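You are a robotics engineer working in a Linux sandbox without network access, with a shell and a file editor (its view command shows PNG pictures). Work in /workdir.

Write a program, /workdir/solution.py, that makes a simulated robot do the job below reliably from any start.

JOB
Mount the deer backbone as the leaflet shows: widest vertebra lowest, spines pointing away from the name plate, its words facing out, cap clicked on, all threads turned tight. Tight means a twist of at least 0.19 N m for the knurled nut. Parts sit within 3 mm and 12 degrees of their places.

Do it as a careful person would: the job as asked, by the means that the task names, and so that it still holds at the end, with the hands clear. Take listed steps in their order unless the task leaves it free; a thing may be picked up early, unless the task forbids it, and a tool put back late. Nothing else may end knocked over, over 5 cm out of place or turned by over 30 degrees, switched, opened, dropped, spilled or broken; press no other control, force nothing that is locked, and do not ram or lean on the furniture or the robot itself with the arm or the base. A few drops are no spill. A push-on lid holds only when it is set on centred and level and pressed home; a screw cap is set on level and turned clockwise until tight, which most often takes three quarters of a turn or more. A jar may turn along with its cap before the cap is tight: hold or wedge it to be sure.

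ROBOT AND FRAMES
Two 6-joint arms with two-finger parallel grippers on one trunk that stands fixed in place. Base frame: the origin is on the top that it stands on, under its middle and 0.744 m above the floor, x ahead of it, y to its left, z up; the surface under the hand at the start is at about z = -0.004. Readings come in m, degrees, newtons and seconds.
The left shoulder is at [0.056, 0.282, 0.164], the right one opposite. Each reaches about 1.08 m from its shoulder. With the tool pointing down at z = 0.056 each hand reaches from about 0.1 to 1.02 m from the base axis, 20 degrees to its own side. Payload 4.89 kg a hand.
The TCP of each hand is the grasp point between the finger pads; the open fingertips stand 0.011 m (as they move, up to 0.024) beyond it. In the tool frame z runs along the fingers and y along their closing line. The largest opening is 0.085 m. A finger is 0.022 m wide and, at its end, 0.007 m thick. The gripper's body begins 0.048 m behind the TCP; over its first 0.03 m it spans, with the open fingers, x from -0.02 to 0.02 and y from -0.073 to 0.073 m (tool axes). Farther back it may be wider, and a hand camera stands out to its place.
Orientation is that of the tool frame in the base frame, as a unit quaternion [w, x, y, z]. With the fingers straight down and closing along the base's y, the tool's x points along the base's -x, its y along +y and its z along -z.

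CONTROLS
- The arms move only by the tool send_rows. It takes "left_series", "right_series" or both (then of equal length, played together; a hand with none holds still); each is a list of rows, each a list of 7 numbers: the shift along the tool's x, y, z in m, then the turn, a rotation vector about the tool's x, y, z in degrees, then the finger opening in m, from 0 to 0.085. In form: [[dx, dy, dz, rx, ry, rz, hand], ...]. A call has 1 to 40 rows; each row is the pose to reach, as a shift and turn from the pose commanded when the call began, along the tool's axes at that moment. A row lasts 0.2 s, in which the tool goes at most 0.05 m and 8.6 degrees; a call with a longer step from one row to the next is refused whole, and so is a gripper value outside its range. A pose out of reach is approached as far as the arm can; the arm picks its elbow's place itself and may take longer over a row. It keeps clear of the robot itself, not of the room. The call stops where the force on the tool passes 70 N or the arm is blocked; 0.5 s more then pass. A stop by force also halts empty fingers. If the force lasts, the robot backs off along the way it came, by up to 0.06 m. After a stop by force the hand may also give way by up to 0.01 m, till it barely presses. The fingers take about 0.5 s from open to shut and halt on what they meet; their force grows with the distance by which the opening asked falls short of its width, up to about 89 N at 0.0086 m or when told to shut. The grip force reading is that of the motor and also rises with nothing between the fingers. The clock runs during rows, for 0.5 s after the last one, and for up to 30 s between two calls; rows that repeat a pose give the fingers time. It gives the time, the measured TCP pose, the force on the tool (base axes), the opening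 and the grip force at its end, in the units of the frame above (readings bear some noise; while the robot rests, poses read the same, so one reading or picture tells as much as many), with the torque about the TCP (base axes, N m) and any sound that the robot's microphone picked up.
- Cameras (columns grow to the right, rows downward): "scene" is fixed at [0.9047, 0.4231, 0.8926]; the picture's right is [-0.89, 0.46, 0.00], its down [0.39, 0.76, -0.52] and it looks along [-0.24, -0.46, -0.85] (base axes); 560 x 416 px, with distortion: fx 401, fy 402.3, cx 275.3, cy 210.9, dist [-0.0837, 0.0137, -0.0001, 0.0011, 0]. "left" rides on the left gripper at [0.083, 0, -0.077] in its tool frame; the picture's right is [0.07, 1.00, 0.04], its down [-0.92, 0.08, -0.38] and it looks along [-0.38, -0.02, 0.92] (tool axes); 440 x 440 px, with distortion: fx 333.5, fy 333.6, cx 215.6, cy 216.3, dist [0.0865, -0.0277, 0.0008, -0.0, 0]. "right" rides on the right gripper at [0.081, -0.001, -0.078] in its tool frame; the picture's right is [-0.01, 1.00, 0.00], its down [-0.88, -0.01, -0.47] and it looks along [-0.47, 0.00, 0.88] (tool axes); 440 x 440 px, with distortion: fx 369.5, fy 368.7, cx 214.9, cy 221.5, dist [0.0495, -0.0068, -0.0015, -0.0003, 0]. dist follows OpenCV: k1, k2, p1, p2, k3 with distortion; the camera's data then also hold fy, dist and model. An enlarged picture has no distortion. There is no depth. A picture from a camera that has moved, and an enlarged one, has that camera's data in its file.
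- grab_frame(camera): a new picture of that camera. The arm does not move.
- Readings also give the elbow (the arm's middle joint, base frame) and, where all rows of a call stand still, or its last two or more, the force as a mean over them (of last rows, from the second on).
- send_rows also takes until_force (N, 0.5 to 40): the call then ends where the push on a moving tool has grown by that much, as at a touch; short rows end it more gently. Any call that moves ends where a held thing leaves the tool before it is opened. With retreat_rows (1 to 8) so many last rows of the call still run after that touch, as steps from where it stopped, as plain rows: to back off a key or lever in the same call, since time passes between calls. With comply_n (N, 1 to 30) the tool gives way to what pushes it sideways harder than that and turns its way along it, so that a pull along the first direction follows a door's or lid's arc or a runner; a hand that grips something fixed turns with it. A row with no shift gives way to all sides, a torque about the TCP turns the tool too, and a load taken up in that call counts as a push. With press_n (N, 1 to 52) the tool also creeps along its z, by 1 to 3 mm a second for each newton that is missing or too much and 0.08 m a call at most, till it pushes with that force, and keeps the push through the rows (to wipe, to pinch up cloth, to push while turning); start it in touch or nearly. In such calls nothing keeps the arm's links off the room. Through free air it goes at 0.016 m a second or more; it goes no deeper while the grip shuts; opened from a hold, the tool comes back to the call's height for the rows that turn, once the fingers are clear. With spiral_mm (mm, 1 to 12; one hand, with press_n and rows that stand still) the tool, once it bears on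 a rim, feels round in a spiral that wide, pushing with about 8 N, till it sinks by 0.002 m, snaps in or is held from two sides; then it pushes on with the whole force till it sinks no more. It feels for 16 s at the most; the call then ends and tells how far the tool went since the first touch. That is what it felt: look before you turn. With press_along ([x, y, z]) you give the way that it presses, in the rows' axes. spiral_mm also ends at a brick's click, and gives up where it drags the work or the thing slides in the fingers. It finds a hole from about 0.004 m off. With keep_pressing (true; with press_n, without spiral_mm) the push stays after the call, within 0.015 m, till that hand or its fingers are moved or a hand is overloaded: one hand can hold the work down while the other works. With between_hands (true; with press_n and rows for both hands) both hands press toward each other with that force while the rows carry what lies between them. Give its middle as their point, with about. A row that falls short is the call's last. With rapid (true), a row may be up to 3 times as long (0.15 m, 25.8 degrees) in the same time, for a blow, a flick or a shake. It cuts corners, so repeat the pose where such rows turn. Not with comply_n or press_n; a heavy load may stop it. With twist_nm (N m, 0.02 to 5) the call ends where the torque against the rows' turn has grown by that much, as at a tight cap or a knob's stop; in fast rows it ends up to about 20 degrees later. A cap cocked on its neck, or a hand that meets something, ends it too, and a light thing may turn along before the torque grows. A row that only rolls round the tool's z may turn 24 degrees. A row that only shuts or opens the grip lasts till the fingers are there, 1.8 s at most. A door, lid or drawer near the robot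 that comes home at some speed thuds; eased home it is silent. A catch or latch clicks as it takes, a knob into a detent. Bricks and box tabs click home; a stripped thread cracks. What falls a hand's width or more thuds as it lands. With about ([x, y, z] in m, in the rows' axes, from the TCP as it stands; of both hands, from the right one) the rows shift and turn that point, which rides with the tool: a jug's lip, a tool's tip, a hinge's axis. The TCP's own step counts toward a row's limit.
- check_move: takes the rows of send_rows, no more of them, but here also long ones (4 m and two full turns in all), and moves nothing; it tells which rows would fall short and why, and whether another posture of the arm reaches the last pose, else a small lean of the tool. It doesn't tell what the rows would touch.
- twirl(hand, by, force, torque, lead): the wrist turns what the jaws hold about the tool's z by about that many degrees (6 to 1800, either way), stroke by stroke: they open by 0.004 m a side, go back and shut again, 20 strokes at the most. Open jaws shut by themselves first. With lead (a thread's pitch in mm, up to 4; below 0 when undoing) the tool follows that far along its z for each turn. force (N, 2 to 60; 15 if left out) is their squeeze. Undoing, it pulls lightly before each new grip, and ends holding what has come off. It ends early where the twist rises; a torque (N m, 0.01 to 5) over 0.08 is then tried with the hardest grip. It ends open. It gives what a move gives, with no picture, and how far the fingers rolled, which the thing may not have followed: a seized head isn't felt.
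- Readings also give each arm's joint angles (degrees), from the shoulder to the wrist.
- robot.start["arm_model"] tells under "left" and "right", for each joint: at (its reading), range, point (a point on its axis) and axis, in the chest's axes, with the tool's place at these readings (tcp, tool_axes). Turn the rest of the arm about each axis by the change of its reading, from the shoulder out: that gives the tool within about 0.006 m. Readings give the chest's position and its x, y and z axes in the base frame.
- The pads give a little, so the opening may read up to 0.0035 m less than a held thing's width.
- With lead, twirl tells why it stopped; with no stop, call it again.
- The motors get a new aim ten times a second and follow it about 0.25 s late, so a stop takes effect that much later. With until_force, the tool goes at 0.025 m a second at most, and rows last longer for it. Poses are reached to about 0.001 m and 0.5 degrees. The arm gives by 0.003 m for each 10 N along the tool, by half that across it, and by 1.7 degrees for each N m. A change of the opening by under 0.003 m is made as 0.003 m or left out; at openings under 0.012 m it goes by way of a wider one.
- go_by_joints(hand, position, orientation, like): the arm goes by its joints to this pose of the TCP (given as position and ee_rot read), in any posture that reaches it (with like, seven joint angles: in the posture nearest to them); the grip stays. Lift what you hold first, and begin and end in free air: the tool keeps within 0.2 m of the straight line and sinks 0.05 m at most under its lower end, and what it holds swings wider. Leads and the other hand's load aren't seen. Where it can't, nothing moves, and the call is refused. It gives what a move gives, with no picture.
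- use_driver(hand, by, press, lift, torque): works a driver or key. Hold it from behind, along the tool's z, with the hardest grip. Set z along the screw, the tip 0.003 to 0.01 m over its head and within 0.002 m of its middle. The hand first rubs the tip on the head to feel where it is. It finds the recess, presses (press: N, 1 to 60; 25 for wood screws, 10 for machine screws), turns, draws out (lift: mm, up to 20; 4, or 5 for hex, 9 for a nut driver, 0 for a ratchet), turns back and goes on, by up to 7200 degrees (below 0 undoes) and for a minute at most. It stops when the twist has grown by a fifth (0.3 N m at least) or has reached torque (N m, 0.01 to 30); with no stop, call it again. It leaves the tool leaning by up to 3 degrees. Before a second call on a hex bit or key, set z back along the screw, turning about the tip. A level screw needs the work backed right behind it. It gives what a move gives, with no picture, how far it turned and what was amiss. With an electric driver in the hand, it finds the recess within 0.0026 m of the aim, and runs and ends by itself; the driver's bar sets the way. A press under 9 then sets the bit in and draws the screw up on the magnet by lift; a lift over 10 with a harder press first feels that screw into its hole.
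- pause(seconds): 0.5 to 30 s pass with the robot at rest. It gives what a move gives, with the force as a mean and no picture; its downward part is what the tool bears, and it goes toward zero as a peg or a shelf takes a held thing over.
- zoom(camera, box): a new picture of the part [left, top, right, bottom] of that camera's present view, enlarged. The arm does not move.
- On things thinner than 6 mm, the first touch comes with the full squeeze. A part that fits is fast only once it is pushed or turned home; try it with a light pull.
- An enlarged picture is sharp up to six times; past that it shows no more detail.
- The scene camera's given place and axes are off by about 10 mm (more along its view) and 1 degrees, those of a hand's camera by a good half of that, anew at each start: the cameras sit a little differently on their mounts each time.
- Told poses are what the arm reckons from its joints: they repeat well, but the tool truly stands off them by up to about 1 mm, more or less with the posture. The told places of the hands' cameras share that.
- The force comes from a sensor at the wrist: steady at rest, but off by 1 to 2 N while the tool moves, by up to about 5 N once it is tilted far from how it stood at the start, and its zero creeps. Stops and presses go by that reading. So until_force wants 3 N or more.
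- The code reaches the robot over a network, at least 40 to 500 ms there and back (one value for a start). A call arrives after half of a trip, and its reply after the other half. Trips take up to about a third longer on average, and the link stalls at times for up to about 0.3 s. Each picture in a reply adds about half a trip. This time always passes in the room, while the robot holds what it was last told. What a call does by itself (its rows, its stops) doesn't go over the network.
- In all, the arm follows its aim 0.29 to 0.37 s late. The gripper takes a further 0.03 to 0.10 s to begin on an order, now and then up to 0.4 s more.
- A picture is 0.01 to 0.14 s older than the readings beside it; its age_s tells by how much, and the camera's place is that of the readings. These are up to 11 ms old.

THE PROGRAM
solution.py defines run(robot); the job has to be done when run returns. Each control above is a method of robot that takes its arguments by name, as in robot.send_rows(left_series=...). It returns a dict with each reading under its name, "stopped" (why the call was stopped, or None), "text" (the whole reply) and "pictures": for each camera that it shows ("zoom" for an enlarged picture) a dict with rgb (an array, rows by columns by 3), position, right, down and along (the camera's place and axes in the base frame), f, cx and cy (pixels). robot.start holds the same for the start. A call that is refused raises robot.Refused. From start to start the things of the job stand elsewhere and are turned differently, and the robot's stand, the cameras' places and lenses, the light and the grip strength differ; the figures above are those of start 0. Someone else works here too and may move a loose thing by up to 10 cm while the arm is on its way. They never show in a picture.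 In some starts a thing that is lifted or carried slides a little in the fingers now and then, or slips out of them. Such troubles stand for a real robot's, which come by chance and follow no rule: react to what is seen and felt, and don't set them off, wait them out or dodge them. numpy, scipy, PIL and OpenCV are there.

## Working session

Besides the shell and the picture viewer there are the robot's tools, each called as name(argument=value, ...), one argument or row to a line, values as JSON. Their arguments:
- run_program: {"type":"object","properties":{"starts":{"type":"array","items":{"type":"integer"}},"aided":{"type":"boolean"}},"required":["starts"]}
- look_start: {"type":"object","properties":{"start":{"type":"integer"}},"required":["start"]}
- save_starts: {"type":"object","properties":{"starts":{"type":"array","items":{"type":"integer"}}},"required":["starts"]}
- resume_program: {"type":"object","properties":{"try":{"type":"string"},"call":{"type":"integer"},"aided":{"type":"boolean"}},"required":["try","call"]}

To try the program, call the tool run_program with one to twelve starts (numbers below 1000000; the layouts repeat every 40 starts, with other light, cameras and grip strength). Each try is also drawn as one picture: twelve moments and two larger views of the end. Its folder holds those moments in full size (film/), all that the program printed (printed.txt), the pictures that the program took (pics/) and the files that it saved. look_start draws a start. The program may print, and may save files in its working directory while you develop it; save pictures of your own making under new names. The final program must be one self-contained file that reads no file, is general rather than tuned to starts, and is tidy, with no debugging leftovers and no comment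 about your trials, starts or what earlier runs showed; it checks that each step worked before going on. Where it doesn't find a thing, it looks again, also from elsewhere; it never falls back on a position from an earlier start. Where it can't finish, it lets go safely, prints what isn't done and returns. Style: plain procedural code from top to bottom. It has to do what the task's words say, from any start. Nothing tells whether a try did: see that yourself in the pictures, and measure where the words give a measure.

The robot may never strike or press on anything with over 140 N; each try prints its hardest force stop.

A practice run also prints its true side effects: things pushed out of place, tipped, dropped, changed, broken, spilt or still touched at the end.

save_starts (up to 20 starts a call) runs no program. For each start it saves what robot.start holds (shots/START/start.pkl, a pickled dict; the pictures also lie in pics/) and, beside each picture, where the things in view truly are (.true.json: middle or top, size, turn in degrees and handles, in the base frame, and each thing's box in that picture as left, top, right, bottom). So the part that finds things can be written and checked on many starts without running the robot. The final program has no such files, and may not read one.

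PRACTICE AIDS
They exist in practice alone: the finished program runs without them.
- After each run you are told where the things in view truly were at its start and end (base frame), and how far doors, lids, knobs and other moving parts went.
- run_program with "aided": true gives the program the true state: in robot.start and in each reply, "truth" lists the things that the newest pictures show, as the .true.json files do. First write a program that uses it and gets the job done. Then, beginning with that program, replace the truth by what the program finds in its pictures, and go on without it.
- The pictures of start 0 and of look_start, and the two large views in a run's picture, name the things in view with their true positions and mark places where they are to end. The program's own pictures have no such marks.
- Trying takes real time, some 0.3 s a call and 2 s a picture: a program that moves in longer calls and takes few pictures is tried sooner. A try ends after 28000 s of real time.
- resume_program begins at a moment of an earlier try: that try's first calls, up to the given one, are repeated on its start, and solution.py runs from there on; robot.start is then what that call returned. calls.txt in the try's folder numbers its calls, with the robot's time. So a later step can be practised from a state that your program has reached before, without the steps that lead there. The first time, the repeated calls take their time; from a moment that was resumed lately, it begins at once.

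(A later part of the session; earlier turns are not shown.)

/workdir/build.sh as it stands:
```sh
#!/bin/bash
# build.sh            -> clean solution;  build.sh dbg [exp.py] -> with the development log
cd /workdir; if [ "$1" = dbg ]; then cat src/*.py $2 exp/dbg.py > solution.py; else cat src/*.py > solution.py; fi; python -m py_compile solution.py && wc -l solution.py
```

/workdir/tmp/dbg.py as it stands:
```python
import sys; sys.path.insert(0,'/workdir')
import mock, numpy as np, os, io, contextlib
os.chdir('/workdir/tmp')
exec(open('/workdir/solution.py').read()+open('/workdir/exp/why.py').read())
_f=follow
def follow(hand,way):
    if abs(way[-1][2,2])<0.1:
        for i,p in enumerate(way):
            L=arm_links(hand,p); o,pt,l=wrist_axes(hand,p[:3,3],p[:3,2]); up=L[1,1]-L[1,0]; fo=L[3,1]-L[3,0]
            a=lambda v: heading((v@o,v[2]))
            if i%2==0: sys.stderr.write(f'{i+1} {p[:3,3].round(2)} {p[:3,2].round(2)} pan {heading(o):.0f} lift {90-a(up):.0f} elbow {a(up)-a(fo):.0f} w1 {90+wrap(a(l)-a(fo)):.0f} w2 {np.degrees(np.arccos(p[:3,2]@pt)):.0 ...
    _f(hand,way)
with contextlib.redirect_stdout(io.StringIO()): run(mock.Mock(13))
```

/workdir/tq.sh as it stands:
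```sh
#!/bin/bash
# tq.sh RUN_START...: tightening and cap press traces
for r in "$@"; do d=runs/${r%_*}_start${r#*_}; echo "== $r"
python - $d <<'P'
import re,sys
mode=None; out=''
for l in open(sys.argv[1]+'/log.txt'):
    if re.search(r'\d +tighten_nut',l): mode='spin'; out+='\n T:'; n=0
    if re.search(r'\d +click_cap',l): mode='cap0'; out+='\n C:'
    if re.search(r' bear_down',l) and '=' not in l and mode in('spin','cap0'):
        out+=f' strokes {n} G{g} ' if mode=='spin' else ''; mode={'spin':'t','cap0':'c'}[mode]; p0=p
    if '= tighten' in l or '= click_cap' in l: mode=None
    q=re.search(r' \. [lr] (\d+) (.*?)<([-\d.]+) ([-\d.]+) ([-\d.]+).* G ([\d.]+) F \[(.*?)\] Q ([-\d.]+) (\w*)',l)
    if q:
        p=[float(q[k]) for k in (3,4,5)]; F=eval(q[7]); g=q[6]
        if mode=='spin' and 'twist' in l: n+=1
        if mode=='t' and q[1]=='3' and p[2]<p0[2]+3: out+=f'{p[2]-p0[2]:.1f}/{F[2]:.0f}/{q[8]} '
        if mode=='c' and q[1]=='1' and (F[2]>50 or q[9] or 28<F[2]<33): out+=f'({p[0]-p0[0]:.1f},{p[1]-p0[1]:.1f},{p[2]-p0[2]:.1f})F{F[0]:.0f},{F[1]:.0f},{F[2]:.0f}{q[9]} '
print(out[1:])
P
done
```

```bash
cd /workdir; ./tq.sh 035_161 035_162 035_163 035_164 035_166 035_167 2>&1 | cut -c1-260; grep -H TROUBLE runs/035*/log.txt | cut -c1-200; for r in 162 167; do n=$(grep -n "TROUBLE" runs/035_start$r/log.txt | head -1 | cut -d: -f1); sed -n "$((n-8)),$((n+30))p" runs/035_start$r/log.txt | cut -c1-190; echo; done
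```

```text
== 035_161
 T: strokes 6 G39.5 0.0/2/0.12 0.0/3/0.15 0.0/2/0.19 0.0/3/0.22 0.0/2/0.27 0.0/2/0.25 0.0/2/0.32 0.0/3/-0.16 
 C:(0.2,-0.1,-1.4)F-0,1,19snap 
== 035_162
 T: strokes 4 G66.0 0.0/-0/0.01 0.0/-0/-0.01 0.0/-1/0.01 0.0/-0/0.02 0.0/-0/0.01 0.0/-0/0.0 -0.1/-1/0.01 -0.1/-1/0.0 -0.1/-1/0.02 -0.1/-0/0.0 -0.1/-0/0.02 -0.1/-1/0.0 -0.1/-0/-0.02 -0.2/-1/0.01 -0.2/0/0.01 -0.2/-0/0.01 -0.2/-0/-0.02 
 T: strokes 6 G65.8 0.0/-0/0.16 0.0/-1/0.15 0.0/-0/0.23 0.0/-1/0.23 0.0/-0/0.24 -0.1/-0/0.32 -0.1/-0/0.31 -0.1/-0/-0.18 
 C:(1.0,-0.9,-0.7)F-2,2,28 (1.4,-0.9,-0.9)F-3,2,33 (1.9,-1.0,-2.0)F-1,2,39snap 
== 035_163
 T: strokes 8 G79.8 -0.1/-0/0.09 -0.1/0/0.11 -0.1/-0/0.2 -0.1/0/0.19 -0.1/-0/0.22 -0.1/-0/0.28 -0.1/0/0.28 -0.1/-0/-0.18 
 C:(0.0,0.0,-1.5)F-4,2,15snap 
== 035_164
 T: strokes 6 G56.3 0.0/2/0.14 0.0/2/0.16 0.0/2/0.19 -0.1/2/0.24 -0.1/2/0.28 -0.1/2/0.28 -0.1/2/-0.17 
 C:(1.5,-0.7,-2.0)F-2,1,30snap 
== 035_166
 T: strokes 6 G83.7 0.0/1/0.13 0.0/1/0.16 0.0/1/0.18 0.0/0/0.25 0.0/1/0.27 0.0/1/0.29 0.0/1/-0.2 
 C:(1.2,-1.4,-1.0)F-1,1,32 (0.9,-1.3,-1.8)F-1,2,34snap 
== 035_167
 T: strokes 6 G32.8 0.0/0/0.16 0.0/-0/0.22 0.0/-0/0.29 0.0/0/0.29 0.0/0/-0.15 
 C:(0.6,-1.0,-0.6)F-2,4,30 (1.7,-1.0,-2.1)F-0,3,45snap 
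runs/035_start162/log.txt:  332.8 c155       TROUBLE stopped in row 8 (right hand): the held thing left the tool; the commanded pose is now the measured one
runs/035_start162/log.txt:  332.8 c155     TROUBLE stopped in row 8 (right hand): the held thing left the tool; the commanded pose is now the measured one
runs/035_start162/log.txt:  335.4 c157   TROUBLE stopped in row 8 (right hand): the held thing left the tool; the commanded pose is now the measured one
runs/035_start167/log.txt:  453.9 c170       TROUBLE stopped in row 7 (right hand): the held thing left the tool; the commanded pose is now the measured one
runs/035_start167/log.txt:  453.9 c170     TROUBLE stopped in row 7 (right hand): the held thing left the tool; the commanded pose is now the measured one
runs/035_start167/log.txt:  457.2 c172   TROUBLE stopped in row 7 (right hand): the held thing left the tool; the commanded pose is now the measured one
  325.4 c151       = measure_hold <-0.4 13.5 23.4 y0.0 l179.9> cpu 0.3
  327.1 c152     . r 1  <580.9 -355.4 24.3 y-170.7 l179.9> g49.7/54.7 G 28.1 F [0.8, 0.6, 0.7] Q 0.0    
  328.7 c153     . r 4  <581.2 -356.0 84.1 y-171.3 l179.7> g49.7/54.7 G 27.7 F [0.3, 0.0, 1.0] Q 0.0    
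  328.7 c153     = pick_up <-0.3 14.0 23.4 y-0.1 l179.9> cpu 0.9
  328.7 c153   insert right vertebra 2 {pose=<0.0 14.0 22.9 y0.0 l180.0> width=0.0547 gap=0.0677 cost=0.0000 final=True} <-0.3 14.0 23.4 y-0.1 l179.9> 0
  328.7 c153     line_up right vertebra 2 <-0.3 14.0 23.4 y-0.1 l179.9> 0
  330.7 c154       . l 4  <360.5 286.7 383.7 y172.3 l179.8> g37.3/37.7 G 0.1 F [-0.1, -0.3, -0.6] Q 0.0    
  332.8 c155       . r 24  <574.8 -207.9 185.3 y-121.9 l180.0> g49.7/49.9 G 0.1 F [0.5, -0.4, 0.9] Q -0.02 thud stopped in row 8 (right hand): the held thing left the tool; the comma  
  332.8 c155       TROUBLE stopped in row 8 (right hand): the held thing left the tool; the commanded pose is now the measured one
  332.8 c155     TROUBLE stopped in row 8 (right hand): the held thing left the tool; the commanded pose is now the measured one
  334.1 c156   . r 1  <574.9 -207.7 185.3 y-121.9 l179.9> g67.7/67.9 G 0.2 F [0.5, -0.1, 1.2] Q -0.01    
  335.4 c157   . r 3  <574.7 -207.9 245.5 y-121.9 l179.9> g67.7/67.9 G 0.2 F [0.5, 0.4, 1.2] Q 0.0    
  335.4 c157   TROUBLE stopped in row 8 (right hand): the held thing left the tool; the commanded pose is now the measured one
  335.4 c157 try_mounting vertebra 2
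  335.4 c157   search stand
  335.4 c157     = search [] cpu 0.0
  335.4 c157   search vertebra 2
  338.0 c158     . r 7  <359.5 -285.7 383.9 y-130.3 l179.7> g67.7/67.9 G 0.0 F [1.1, 1.3, 1.4] Q -0.02    
  341.4 c159     . l 13  <592.6 -163.0 378.0 y-120.0 l158.2> g85.0/85.2 G 0.0 F [0.0, 0.5, -1.1] Q -0.02    
  341.4 c160     scan view83 [0.5629, -0.2005, 0.0003] [vertebra 2]
  341.4 c161       recognise [bone disc nut cap ..] view84 [221.6112, 217.8394]
  341.4 c161         = recognise [[0.6831 bone1 <561.4 -245.5 1.7 y165.4 l0.0>] [0.4730 bone0 <561.5 -245.1 2.6 y165.2 l0.0>] [0.6521 bone1 <561.4 -245.5 1.8 y165.4 l0.0>] [0.5393 bone2 <561
  341.4 c161       = scan None cpu 4.0
  341.4 c161     = search [view83] cpu 4.3
  341.4 c161   make_plan vertebra 2
  341.4 c161     = make_plan {cost=1.7907 hand=right grasp={pose=<0.0 14.0 22.9 y0.0 l180.0> width=0.0547 gap=0.0677 cost=0.0000 final=True} spin=0} cpu 0.1
  341.4 c161   look_closely right vertebra 2 165.3803
  349.5 c162     . l 12  <296.6 192.0 384.6 y-108.7 l179.9> g85.0/85.2 G 0.1 F [-0.2, -0.2, -0.9] Q -0.02    
  352.5 c163     . r 11  <602.2 -272.1 136.0 y165.2 l157.8> g85.0/85.2 G 0.1 F [-0.5, -0.2, 1.4] Q -0.02    
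  352.5 c164     fit vertebra 2 [85] <562.5 -247.2 1.7 y165.4 l0.0> -> <562.0 -246.5 1.3 y165.3 l0.1> [0.72]
  352.5 c164     fit vertebra 2 [85] <562.0 -246.5 1.3 y165.3 l0.0> -> <562.0 -246.5 1.2 y165.3 l0.0> [0.73]
  352.5 c164     recognise [bone] view85 [220.5807, 217.9416]
  352.5 c164       = recognise [[0.7336 bone1 <562.0 -246.5 1.1 y165.3 l0.0>] [0.5111 bone0 <562.0 -246.4 0.7 y165.4 l0.0>] [0.7359 bone1 <562.0 -246.5 1.2 y165.3 l0.0>] [0.5775 bone2 <562.0
  352.5 c164     = look_closely view85 cpu 3.2
  352.5 c164   make_plan vertebra 2
  352.5 c164     = make_plan {cost=1.7907 hand=right grasp={pose=<0.0 14.0 22.9 y0.0 l180.0> width=0.0547 gap=0.0677 cost=0.0000 final=True} spin=0} cpu 0.1
  352.5 c164   pick_up right vertebra 2 {pose=<0.0 14.0 22.9 y0.0 l180.0> width=0.0547 gap=0.0677 cost=0.0000 final=True} view85
  357.5 c165     . r 4  <558.0 -260.3 84.7 y165.4 l179.9> g67.7/67.9 G 0.1 F [0.8, 0.5, 1.5] Q 0.0    
  357.5 c166     fit vertebra 2 [85, 86] <562.0 -246.5 1.2 y165.3 l0.0> -> <561.7 -246.4 0.9 y165.3 l0.4> [0.7  0.61]

  446.9 c167       fit vertebra 2 [85] <0.2 13.9 23.2 y0.3 l179.5> -> <0.2 14.0 23.2 y0.4 l179.5> [0.63]
  446.9 c167       = measure_hold <0.2 14.0 23.2 y0.4 l179.5> cpu 0.2
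  449.2 c168     . r 1  <618.5 -419.5 31.7 y-178.1 l179.5> g50.4/55.5 G 18.0 F [-0.1, -0.1, 0.1] Q 0.01    
  451.3 c169     . r 5  <618.6 -418.9 91.5 y-178.5 l179.8> g50.4/55.5 G 18.3 F [-0.3, 0.3, -0.8] Q 0.0    
  451.3 c169     = pick_up <0.2 14.1 23.2 y0.3 l179.5> cpu 0.8
  451.3 c169   insert right vertebra 2 {pose=<0.0 14.2 22.7 y0.0 l180.0> width=0.0554 gap=0.0684 cost=0.0000 final=True} <0.2 14.1 23.2 y0.3 l179.5> 0
  451.3 c169     line_up right vertebra 2 <0.2 14.1 23.2 y0.3 l179.5> 0
  453.9 c170       . r 16  <511.5 -317.6 205.0 y131.2 l179.4> g50.4/50.8 G 0.1 F [0.1, -0.5, -0.3] Q 0.0 thud stopped in row 7 (right hand): the held thing left the tool; the comma  
  453.9 c170       TROUBLE stopped in row 7 (right hand): the held thing left the tool; the commanded pose is now the measured one
  453.9 c170     TROUBLE stopped in row 7 (right hand): the held thing left the tool; the commanded pose is now the measured one
  455.4 c171   . r 1  <511.6 -317.6 204.9 y131.1 l179.5> g68.4/68.8 G 0.1 F [-0.1, -0.4, -0.1] Q 0.01    
  457.2 c172   . r 4  <510.9 -317.7 265.2 y131.1 l179.4> g68.4/69.1 G 0.1 F [-0.1, -0.1, -0.3] Q 0.0    
  457.2 c172   TROUBLE stopped in row 7 (right hand): the held thing left the tool; the commanded pose is now the measured one
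  457.2 c172 try_mounting vertebra 2
  457.2 c172   search stand
  457.2 c172     = search [] cpu 0.0
  457.2 c172   search vertebra 2
  461.4 c173     . r 13  <355.4 -563.1 663.7 y85.2 l179.8> g68.4/68.8 G 0.1 F [0.6, -0.1, 0.0] Q -0.01    
  466.3 c174     . l 19  <483.5 -298.8 394.1 y-20.3 l158.0> g85.0/85.3 G 0.1 F [0.3, 0.9, -0.4] Q -0.1    
  466.3 c175     scan view86 [0.5224, -0.3083, 0.009] [vertebra 2]
  466.3 c176       recognise [bone disc nut cap ..] view87 [215.9634, 219.9446]
  466.3 c176         = recognise [[0.6947 bone1 <544.5 -338.8 10.9 y-168.4 l0.0>] [0.4730 bone0 <544.6 -338.6 10.4 y-168.9 l0.0>] [0.7009 bone1 <544.5 -338.8 10.9 y-168.4 l0.0>] [0.5537 bone
  466.3 c176       = scan None cpu 4.0
  466.3 c176     = search [view86] cpu 4.4
  466.3 c176   make_plan vertebra 2
  466.3 c176     = make_plan {cost=0.5723 hand=right grasp={pose=<-0.0 14.2 22.7 y180.0 l180.0> width=0.0554 gap=0.0684 cost=0.0000 final=True} spin=0} cpu 0.0
  466.3 c176   look_closely right vertebra 2 11.6266
  475.8 c177     . l 13  <175.8 112.1 383.9 y34.8 l179.7> g85.0/85.3 G 0.0 F [1.1, 0.1, 0.5] Q -0.02    
  479.6 c178     . r 14  <501.3 -362.2 152.6 y11.6 l157.8> g85.0/84.9 G 0.0 F [0.1, -0.1, 0.2] Q -0.02    
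  479.6 c179     fit vertebra 2 [88] <547.6 -339.6 10.9 y-168.4 l0.0> -> <547.0 -339.3 8.9 y-168.4 l0.3> [0.74]
  479.6 c179     fit vertebra 2 [88] <546.9 -339.3 9.0 y-168.4 l0.0> -> <546.9 -339.3 8.9 y-168.4 l0.0> [0.74]
  479.6 c179     recognise [bone] view88 [216.6848, 217.6729]
  479.6 c179       = recognise [[0.7438 bone1 <546.9 -339.3 8.9 y-168.4 l0.0>] [0.5149 bone0 <546.9 -339.2 8.4 y-168.4 l0.0>] [0.7440 bone1 <546.9 -339.3 8.9 y-168.4 l0.0>] [0.5613 bone2 <54
  479.6 c179     = look_closely view88 cpu 3.6
  479.6 c179   make_plan vertebra 2
  479.6 c179     = make_plan {cost=0.5723 hand=right grasp={pose=<-0.0 14.2 22.7 y180.0 l180.0> width=0.0554 gap=0.0684 cost=0.0000 final=True} spin=0} cpu 0.0
  479.6 c179   pick_up right vertebra 2 {pose=<-0.0 14.2 22.7 y180.0 l180.0> width=0.0554 gap=0.0684 cost=0.0000 final=True} view88
  485.8 c180     . r 4  <550.2 -352.9 91.6 y11.5 l179.9> g68.4/68.8 G 0.1 F [-0.8, -0.3, 0.7] Q 0.01    
  485.8 c181     fit vertebra 2 [88, 89] <546.9 -339.3 8.9 y-168.4 l0.0> -> <547.1 -339.0 8.3 y-168.4 l0.4> [0.71 0.61]
```

```bash
cd /workdir && ./build.sh && grep -nE "open\(|pickle|DBG|truth|imwrite|\.save|start [0-9]|run [0-9]|TODO|print\(" solution.py; python -m pyflakes solution.py 2>&1 | head; awk 'length>135' solution.py | wc -l; sed -n 1,40p solution.py; md5sum solution.py; cp solution.py old/solution_clean14.py
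```

```text
2240 solution.py
1425:            print('Trying again:', trouble)
2039:            print('Trouble:', trouble)
2240:    print('Not done: ' + '; '.join(undone) if undone else 'The backbone is mounted.')
python3.13: No module named pyflakes
5
import functools
import itertools

import cv2
import numpy as np
from numpy.lib.stride_tricks import sliding_window_view
from scipy import ndimage
from scipy.spatial import ConvexHull
from scipy.spatial.distance import cdist
from scipy.spatial.transform import Rotation

HANDS = ('left', 'right')
OTHER = {'left': 'right', 'right': 'left'}
SIDE = {'left': 1.0, 'right': -1.0}
EX, EY, EZ = np.eye(3)
MM = 0.001

# What the program has learnt so far: the robot's readings and calibration, and the things by name.
state = {}
things = {}


class Trouble(Exception):
    """A step did not work out."""


# ---------------------------------------------------------------- geometry

def frame(rotation=np.eye(3), position=(0, 0, 0)):
    pose = np.eye(4)
    pose[:3, :3], pose[:3, 3] = rotation, position
    return pose


def shift(x=0.0, y=0.0, z=0.0):
    return frame(position=(x, y, z))


def turn(axis, degrees):
    return frame(cv2.Rodrigues(np.asarray(axis, float) * np.radians(degrees))[0])
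848508675bd9635a64dd7059b1d28e93  solution.py
```

run_program(
  starts=[30,31,32,33,34,35],
)

```text
start 30: the program ran to its end; ended at 1124 s after 654 calls; force stops 0; side effects: none; picture: runs/036_start30/film.png
truly, at the start (base frame, m): slate specimen stand middle [0.449, -0.094, 0.131], turned 7.0 degrees; loin vertebra middle [0.548, -0.391, 0.022], turned -118.0 degrees; cork disc middle [0.53, 0.163, 0.018], turned 142.0 degrees; loin vertebra middle [0.66, -0.212, 0.017], turned 114.0 degrees; cork disc middle [0.519, 0.226, 0.018], turned 101.0 degrees; loin vertebra middle [0.491, -0.233, 0.021], turned 41.0 degrees; cork disc middle [0.506, 0.287, 0.018], turned -49.0 degrees; loin vertebra middle [0.69, -0.476, 0.012], turned 94.0 degrees; cork disc middle [0.461, 0.153, 0.018], turned -83.0 degrees; loin vertebra middle [0.416, -0.38, 0.02], turned 36.0 degrees; cork disc middle [0.454, 0.215, 0.018], turned 116.0 degrees; loin vertebra middle [0.45, 0.067, 0.019], turned 152.0 degrees; name plate middle [0.566, 0.089, 0.023], turned -86.0 degrees; knurled nut middle [0.612, 0.14, 0.006], turned -169.0 degrees; acorn cap middle [0.357, 0.159, 0.015], turned 40.0 degrees; backbone project board middle [0.474, -0.067, 0.007], turned 103.0 degrees
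truly, at the end (base frame, m): slate specimen stand middle [0.451, -0.093, 0.131], turned 7.0 degrees; loin vertebra middle [0.449, -0.079, 0.053], turned 9.0 degrees; cork disc middle [0.451, -0.093, 0.103], turned 118.0 degrees; loin vertebra middle [0.449, -0.079, 0.087], turned 6.0 degrees; cork disc middle [0.451, -0.093, 0.168], turned 81.0 degrees; loin vertebra middle [0.449, -0.079, 0.12], turned 7.0 degrees; cork disc middle [0.451, -0.093, 0.198], turned -75.0 degrees; loin vertebra middle [0.449, -0.078, 0.152], turned 8.0 degrees; cork disc middle [0.45, -0.092, 0.07], turned -113.0 degrees; loin vertebra middle [0.449, -0.078, 0.183], turned 6.0 degrees; cork disc middle [0.451, -0.093, 0.136], turned 93.0 degrees; loin vertebra middle [0.448, -0.077, 0.213], turned 7.0 degrees; name plate middle [0.456, -0.134, 0.045], turned 6.0 degrees; knurled nut middle [0.451, -0.093, 0.232], turned 62.0 degrees; acorn cap middle [0.451, -0.093, 0.254], turned 149.0 degrees
The backbone is mounted.

start 31: the program ran to its end; ended at 1498 s after 666 calls; force stops 0; side effects: none; picture: runs/036_start31/film.png
truly, at the start (base frame, m): slate specimen stand middle [0.381, -0.013, 0.128], turned 14.0 degrees; loin vertebra middle [0.518, -0.436, 0.019], turned -103.0 degrees; cork disc middle [0.572, 0.131, 0.015], turned 93.0 degrees; loin vertebra middle [0.416, -0.272, 0.019], turned 28.0 degrees; cork disc middle [0.562, 0.191, 0.015], turned 106.0 degrees; loin vertebra middle [0.555, -0.096, 0.018], turned -16.0 degrees; cork disc middle [0.544, 0.256, 0.015], turned 106.0 degrees; loin vertebra middle [0.448, -0.39, 0.018], turned -137.0 degrees; cork disc middle [0.51, 0.118, 0.015], turned 115.0 degrees; loin vertebra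 middle [0.633, -0.306, 0.017], turned 52.0 degrees; cork disc middle [0.496, 0.177, 0.015], turned 84.0 degrees; loin vertebra middle [0.72, -0.428, 0.017], turned -46.0 degrees; name plate middle [0.566, 0.043, 0.02], turned -85.0 degrees; knurled nut middle [0.581, 0.344, 0.003], turned -100.0 degrees; acorn cap middle [0.413, 0.268, 0.012], turned -106.0 degrees
truly, at the end (base frame, m): slate specimen stand middle [0.383, -0.013, 0.128], turned 14.0 degrees; loin vertebra middle [0.38, 0.0, 0.05], turned 14.0 degrees; cork disc middle [0.383, -0.013, 0.134], turned 80.0 degrees; loin vertebra middle [0.379, 0.001, 0.084], turned 14.0 degrees; cork disc middle [0.383, -0.013, 0.166], turned 88.0 degrees; loin vertebra middle [0.38, 0.002, 0.117], turned 12.0 degrees; cork disc middle [0.383, -0.013, 0.196], turned 70.0 degrees; loin vertebra middle [0.379, 0.002, 0.15], turned 15.0 degrees; loin vertebra middle [0.379, 0.002, 0.181], turned 15.0 degrees; loin vertebra middle [0.38, 0.003, 0.211], turned 13.0 degrees; name plate middle [0.393, -0.054, 0.042], turned 14.0 degrees; knurled nut middle [0.383, -0.013, 0.23], turned 125.0 degrees; acorn cap middle [0.383, -0.013, 0.252], turned 138.0 degrees
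The backbone is mounted.

start 32: the program ran to its end; ended at 1012 s after 568 calls; force stops 0; side effects: none; picture: runs/036_start32/film.png
truly, at the start (base frame, m): slate specimen stand middle [0.388, -0.015, 0.123], turned -56.0 degrees; loin vertebra middle [0.574, -0.072, 0.016], turned -9.0 degrees; cork disc middle [0.408, 0.219, 0.012], turned -47.0 degrees; loin vertebra middle [0.552, -0.318, 0.015], turned -35.0 degrees; cork disc middle [0.378, 0.27, 0.012], turned 142.0 degrees; loin vertebra middle [0.498, -0.162, 0.015], turned 21.0 degrees; cork disc middle [0.344, 0.323, 0.012], turned 135.0 degrees; loin vertebra middle [0.714, -0.199, 0.01], turned 121.0 degrees; cork disc middle [0.35, 0.186, 0.012], turned 127.0 degrees; loin vertebra middle [0.619, -0.258, 0.014], turned 6.0 degrees; cork disc middle [0.316, 0.236, 0.012], turned -31.0 degrees; loin vertebra middle [0.576, 0.074, 0.006], turned -24.0 degrees; name plate middle [0.468, 0.139, 0.016], turned -56.0 degrees; knurled nut middle [0.527, 0.024, 0.008], turned -90.0 degrees; acorn cap middle [0.138, 0.317, 0.0], turned 27.0 degrees; backbone project board middle [0.43, -0.019, 0.001], turned 122.0 degrees
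truly, at the end (base frame, m): slate specimen stand middle [0.388, -0.015, 0.123], turned -56.0 degrees; loin vertebra middle [0.399, -0.008, 0.046], turned -55.0 degrees; cork disc middle [0.388, -0.015, 0.096], turned -68.0 degrees; loin vertebra middle [0.4, -0.008, 0.079], turned -59.0 degrees; cork disc middle [0.388, -0.015, 0.159], turned 104.0 degrees; loin vertebra middle [0.4, -0.007, 0.112], turned -56.0 degrees; cork disc middle [0.388, -0.015, 0.19], turned 80.0 degrees; loin vertebra middle [0.401, -0.008, 0.144], turned -60.0 degrees; cork disc middle [0.388, -0.016, 0.063], turned 103.0 degrees; loin vertebra middle [0.401, -0.007, 0.174], turned -57.0 degrees; cork disc middle [0.388, -0.015, 0.128], turned -61.0 degrees; loin vertebra middle [0.401, -0.006, 0.204], turned -57.0 degrees; name plate middle [0.469, 0.139, 0.016], turned -56.0 degrees; knurled nut middle [0.388, -0.015, 0.223], turned 116.0 degrees; acorn cap middle [0.138, 0.317, 0.0], turned 27.0 degrees
Trouble: no hand can take the cap where it lies
Trouble: no hand can take the cap where it lies
Trouble: no hand can take the cap where it lies
Trouble: no hand can take the cap where it lies
Trouble: no hand can take the cap where it lies
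Trouble: no hand can take the cap where it lies
Trouble: no hand can take the cap where it lies
Trouble: no hand can take the cap where it lies
Trouble: no hand can take the cap where it lies
Trouble: no hand can take the cap where it lies
Trouble: no hand can take the cap where it lies
Trouble: no hand can take the cap where it lies
Trouble: no hand can take the cap where it lies
Trouble: no hand can take the cap where it lies
Not done: the cap is not mounted; the name plate is not mounted; the cap has not clicked

start 33: the program ran to its end; ended at 8 s after 5 calls; force stops 0; side effects: none; picture: runs/036_start33/film.png
truly, at the start (base frame, m): slate specimen stand middle [0.434, -0.041, 0.132], turned 54.0 degrees; loin vertebra middle [0.685, -0.083, 0.019], turned 96.0 degrees; cork disc middle [0.324, 0.183, 0.015], turned 153.0 degrees; loin vertebra middle [0.699, -0.317, 0.019], turned -40.0 degrees; cork disc middle [0.278, 0.227, 0.015], turned 139.0 degrees; loin vertebra middle [0.537, -0.151, 0.018], turned 42.0 degrees; cork disc middle [0.222, 0.269, 0.015], turned -15.0 degrees; loin vertebra middle [0.305, -0.007, 0.018], turned 131.0 degrees; cork disc middle [0.279, 0.132, 0.015], turned -46.0 degrees; loin vertebra middle [0.777, -0.175, 0.017], turned -104.0 degrees; cork disc middle [0.228, 0.178, 0.015], turned 149.0 degrees; loin vertebra middle [0.366, -0.171, 0.017], turned 158.0 degrees; name plate middle [0.403, 0.143, 0.02], turned -22.0 degrees; knurled nut middle [0.224, 0.046, 0.011], turned -69.0 degrees; acorn cap middle [0.189, 0.235, 0.012], turned -159.0 degrees; backbone leaflet middle [0.292, -0.313, 0.128], turned 144.0 degrees
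truly, at the end (base frame, m): slate specimen stand middle [0.434, -0.041, 0.132], turned 54.0 degrees; loin vertebra middle [0.685, -0.083, 0.019], turned 96.0 degrees; cork disc middle [0.324, 0.183, 0.015], turned 153.0 degrees; loin vertebra middle [0.699, -0.317, 0.019], turned -40.0 degrees; cork disc middle [0.278, 0.227, 0.015], turned 139.0 degrees; loin vertebra middle [0.537, -0.151, 0.018], turned 42.0 degrees; cork disc middle [0.222, 0.269, 0.015], turned -15.0 degrees; loin vertebra middle [0.305, -0.007, 0.018], turned 131.0 degrees; cork disc middle [0.279, 0.132, 0.015], turned -46.0 degrees; loin vertebra middle [0.777, -0.175, 0.017], turned -104.0 degrees; cork disc middle [0.228, 0.178, 0.015], turned 149.0 degrees; loin vertebra middle [0.366, -0.171, 0.017], turned 158.0 degrees; name plate middle [0.403, 0.143, 0.02], turned -22.0 degrees; knurled nut middle [0.224, 0.046, 0.011], turned -69.0 degrees; acorn cap middle [0.189, 0.235, 0.012], turned -159.0 degrees; backbone leaflet middle [0.292, -0.313, 0.128], turned 144.0 degrees
Trouble: the arm fell short of its goal
Trouble: the arm fell short of its goal
Trouble: the arm fell short of its goal
Not done: the vertebra 1 is not mounted; the cork disc 1 is not mounted; the vertebra 2 is not mounted; the cork disc 2 is not mounted; the vertebra 3 is not mounted; the cork disc 3 is not mounted; the vertebra 4 is not mounted; the cork disc 4 is not mounted; the vertebra 5 is not mounted; the cork disc 5 is not mounted; the vertebra 6 is not mounted; the nut is not mounted; the cap is not mounted; the name plate is not mounted; the nut is not tight; the cap has not clicked; the leaflet was not seen back in its place

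start 34: the program ran to its end; ended at 1210 s after 659 calls; force stops 0; side effects: none; picture: runs/036_start34/film.png
truly, at the start (base frame, m): slate specimen stand middle [0.45, 0.166, 0.121], turned 6.0 degrees; loin vertebra middle [0.593, -0.488, 0.007], turned -165.0 degrees; cork disc middle [0.63, 0.148, 0.011], turned 109.0 degrees; loin vertebra middle [0.656, -0.233, 0.014], turned -145.0 degrees; cork disc middle [0.626, 0.213, 0.011], turned 77.0 degrees; loin vertebra middle [0.474, -0.224, 0.014], turned -86.0 degrees; cork disc middle [0.617, 0.273, 0.011], turned 104.0 degrees; loin vertebra middle [0.73, -0.456, 0.013], turned -166.0 degrees; cork disc middle [0.57, 0.141, 0.011], turned 116.0 degrees; loin vertebra middle [0.491, -0.029, 0.013], turned 83.0 degrees; cork disc middle [0.561, 0.205, 0.011], turned 105.0 degrees; loin vertebra middle [0.455, -0.339, 0.012], turned 178.0 degrees; name plate middle [0.627, 0.055, 0.016], turned -82.0 degrees; knurled nut middle [0.625, 0.317, 0.007], turned 169.0 degrees; acorn cap middle [0.498, 0.291, 0.008], turned -13.0 degrees; backbone project board middle [0.552, -0.071, 0.001], turned 96.0 degrees
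truly, at the end (base frame, m): slate specimen stand middle [0.457, 0.167, 0.121], turned 5.0 degrees; loin vertebra middle [0.456, 0.181, 0.045], turned 5.0 degrees; loin vertebra middle [0.456, 0.181, 0.078], turned 5.0 degrees; cork disc middle [0.457, 0.168, 0.157], turned 69.0 degrees; loin vertebra middle [0.456, 0.181, 0.11], turned 4.0 degrees; cork disc middle [0.458, 0.167, 0.187], turned 77.0 degrees; loin vertebra middle [0.456, 0.183, 0.142], turned 4.0 degrees; loin vertebra middle [0.456, 0.183, 0.172], turned 4.0 degrees; cork disc middle [0.457, 0.167, 0.062], turned 101.0 degrees; loin vertebra middle [0.456, 0.183, 0.202], turned 5.0 degrees; name plate middle [0.46, 0.127, 0.037], turned 4.0 degrees; knurled nut middle [0.457, 0.167, 0.22], turned 121.0 degrees; acorn cap middle [0.457, 0.167, 0.242], turned -146.0 degrees
Trouble: the arm fell short of its goal
The backbone is mounted.

start 35: the program ran to its end; ended at 1188 s after 644 calls; force stops 0; side effects: none; picture: runs/036_start35/film.png
truly, at the start (base frame, m): slate specimen stand middle [0.419, -0.042, 0.136], turned 146.0 degrees; loin vertebra middle [0.611, -0.123, 0.023], turned -148.0 degrees; cork disc middle [0.648, 0.106, 0.019], turned 107.0 degrees; loin vertebra middle [0.543, -0.531, 0.022], turned 141.0 degrees; cork disc middle [0.659, 0.174, 0.019], turned -123.0 degrees; loin vertebra middle [0.624, -0.3, 0.022], turned 54.0 degrees; cork disc middle [0.667, 0.235, 0.019], turned -100.0 degrees; loin vertebra middle [0.483, -0.188, 0.021], turned 5.0 degrees; cork disc middle [0.582, 0.116, 0.019], turned 101.0 degrees; loin vertebra middle [0.48, -0.379, 0.021], turned -127.0 degrees; cork disc middle [0.59, 0.181, 0.019], turned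 92.0 degrees; loin vertebra middle [0.411, -0.321, 0.02], turned 81.0 degrees; name plate middle [0.631, 0.015, 0.024], turned -98.0 degrees; knurled nut middle [0.711, 0.113, 0.008], turned -37.0 degrees; acorn cap middle [0.615, 0.294, 0.015], turned -115.0 degrees; backbone leaflet middle [0.2, 0.012, 0.131], turned 76.0 degrees
truly, at the end (base frame, m): slate specimen stand middle [0.419, -0.042, 0.136], turned 146.0 degrees; loin vertebra middle [0.411, -0.054, 0.055], turned 145.0 degrees; cork disc middle [0.42, -0.042, 0.107], turned 75.0 degrees; loin vertebra middle [0.41, -0.054, 0.09], turned 144.0 degrees; cork disc middle [0.419, -0.043, 0.174], turned -138.0 degrees; loin vertebra middle [0.411, -0.055, 0.124], turned 146.0 degrees; cork disc middle [0.419, -0.042, 0.206], turned -137.0 degrees; loin vertebra middle [0.411, -0.055, 0.158], turned 146.0 degrees; cork disc middle [0.42, -0.042, 0.073], turned 89.0 degrees; loin vertebra middle [0.41, -0.055, 0.19], turned 145.0 degrees; cork disc middle [0.419, -0.042, 0.141], turned 82.0 degrees; loin vertebra middle [0.41, -0.057, 0.221], turned 146.0 degrees; name plate middle [0.443, -0.007, 0.047], turned 146.0 degrees; knurled nut middle [0.419, -0.042, 0.241], turned 54.0 degrees; acorn cap middle [0.419, -0.042, 0.264], turned 126.0 degrees
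The backbone is mounted.
```

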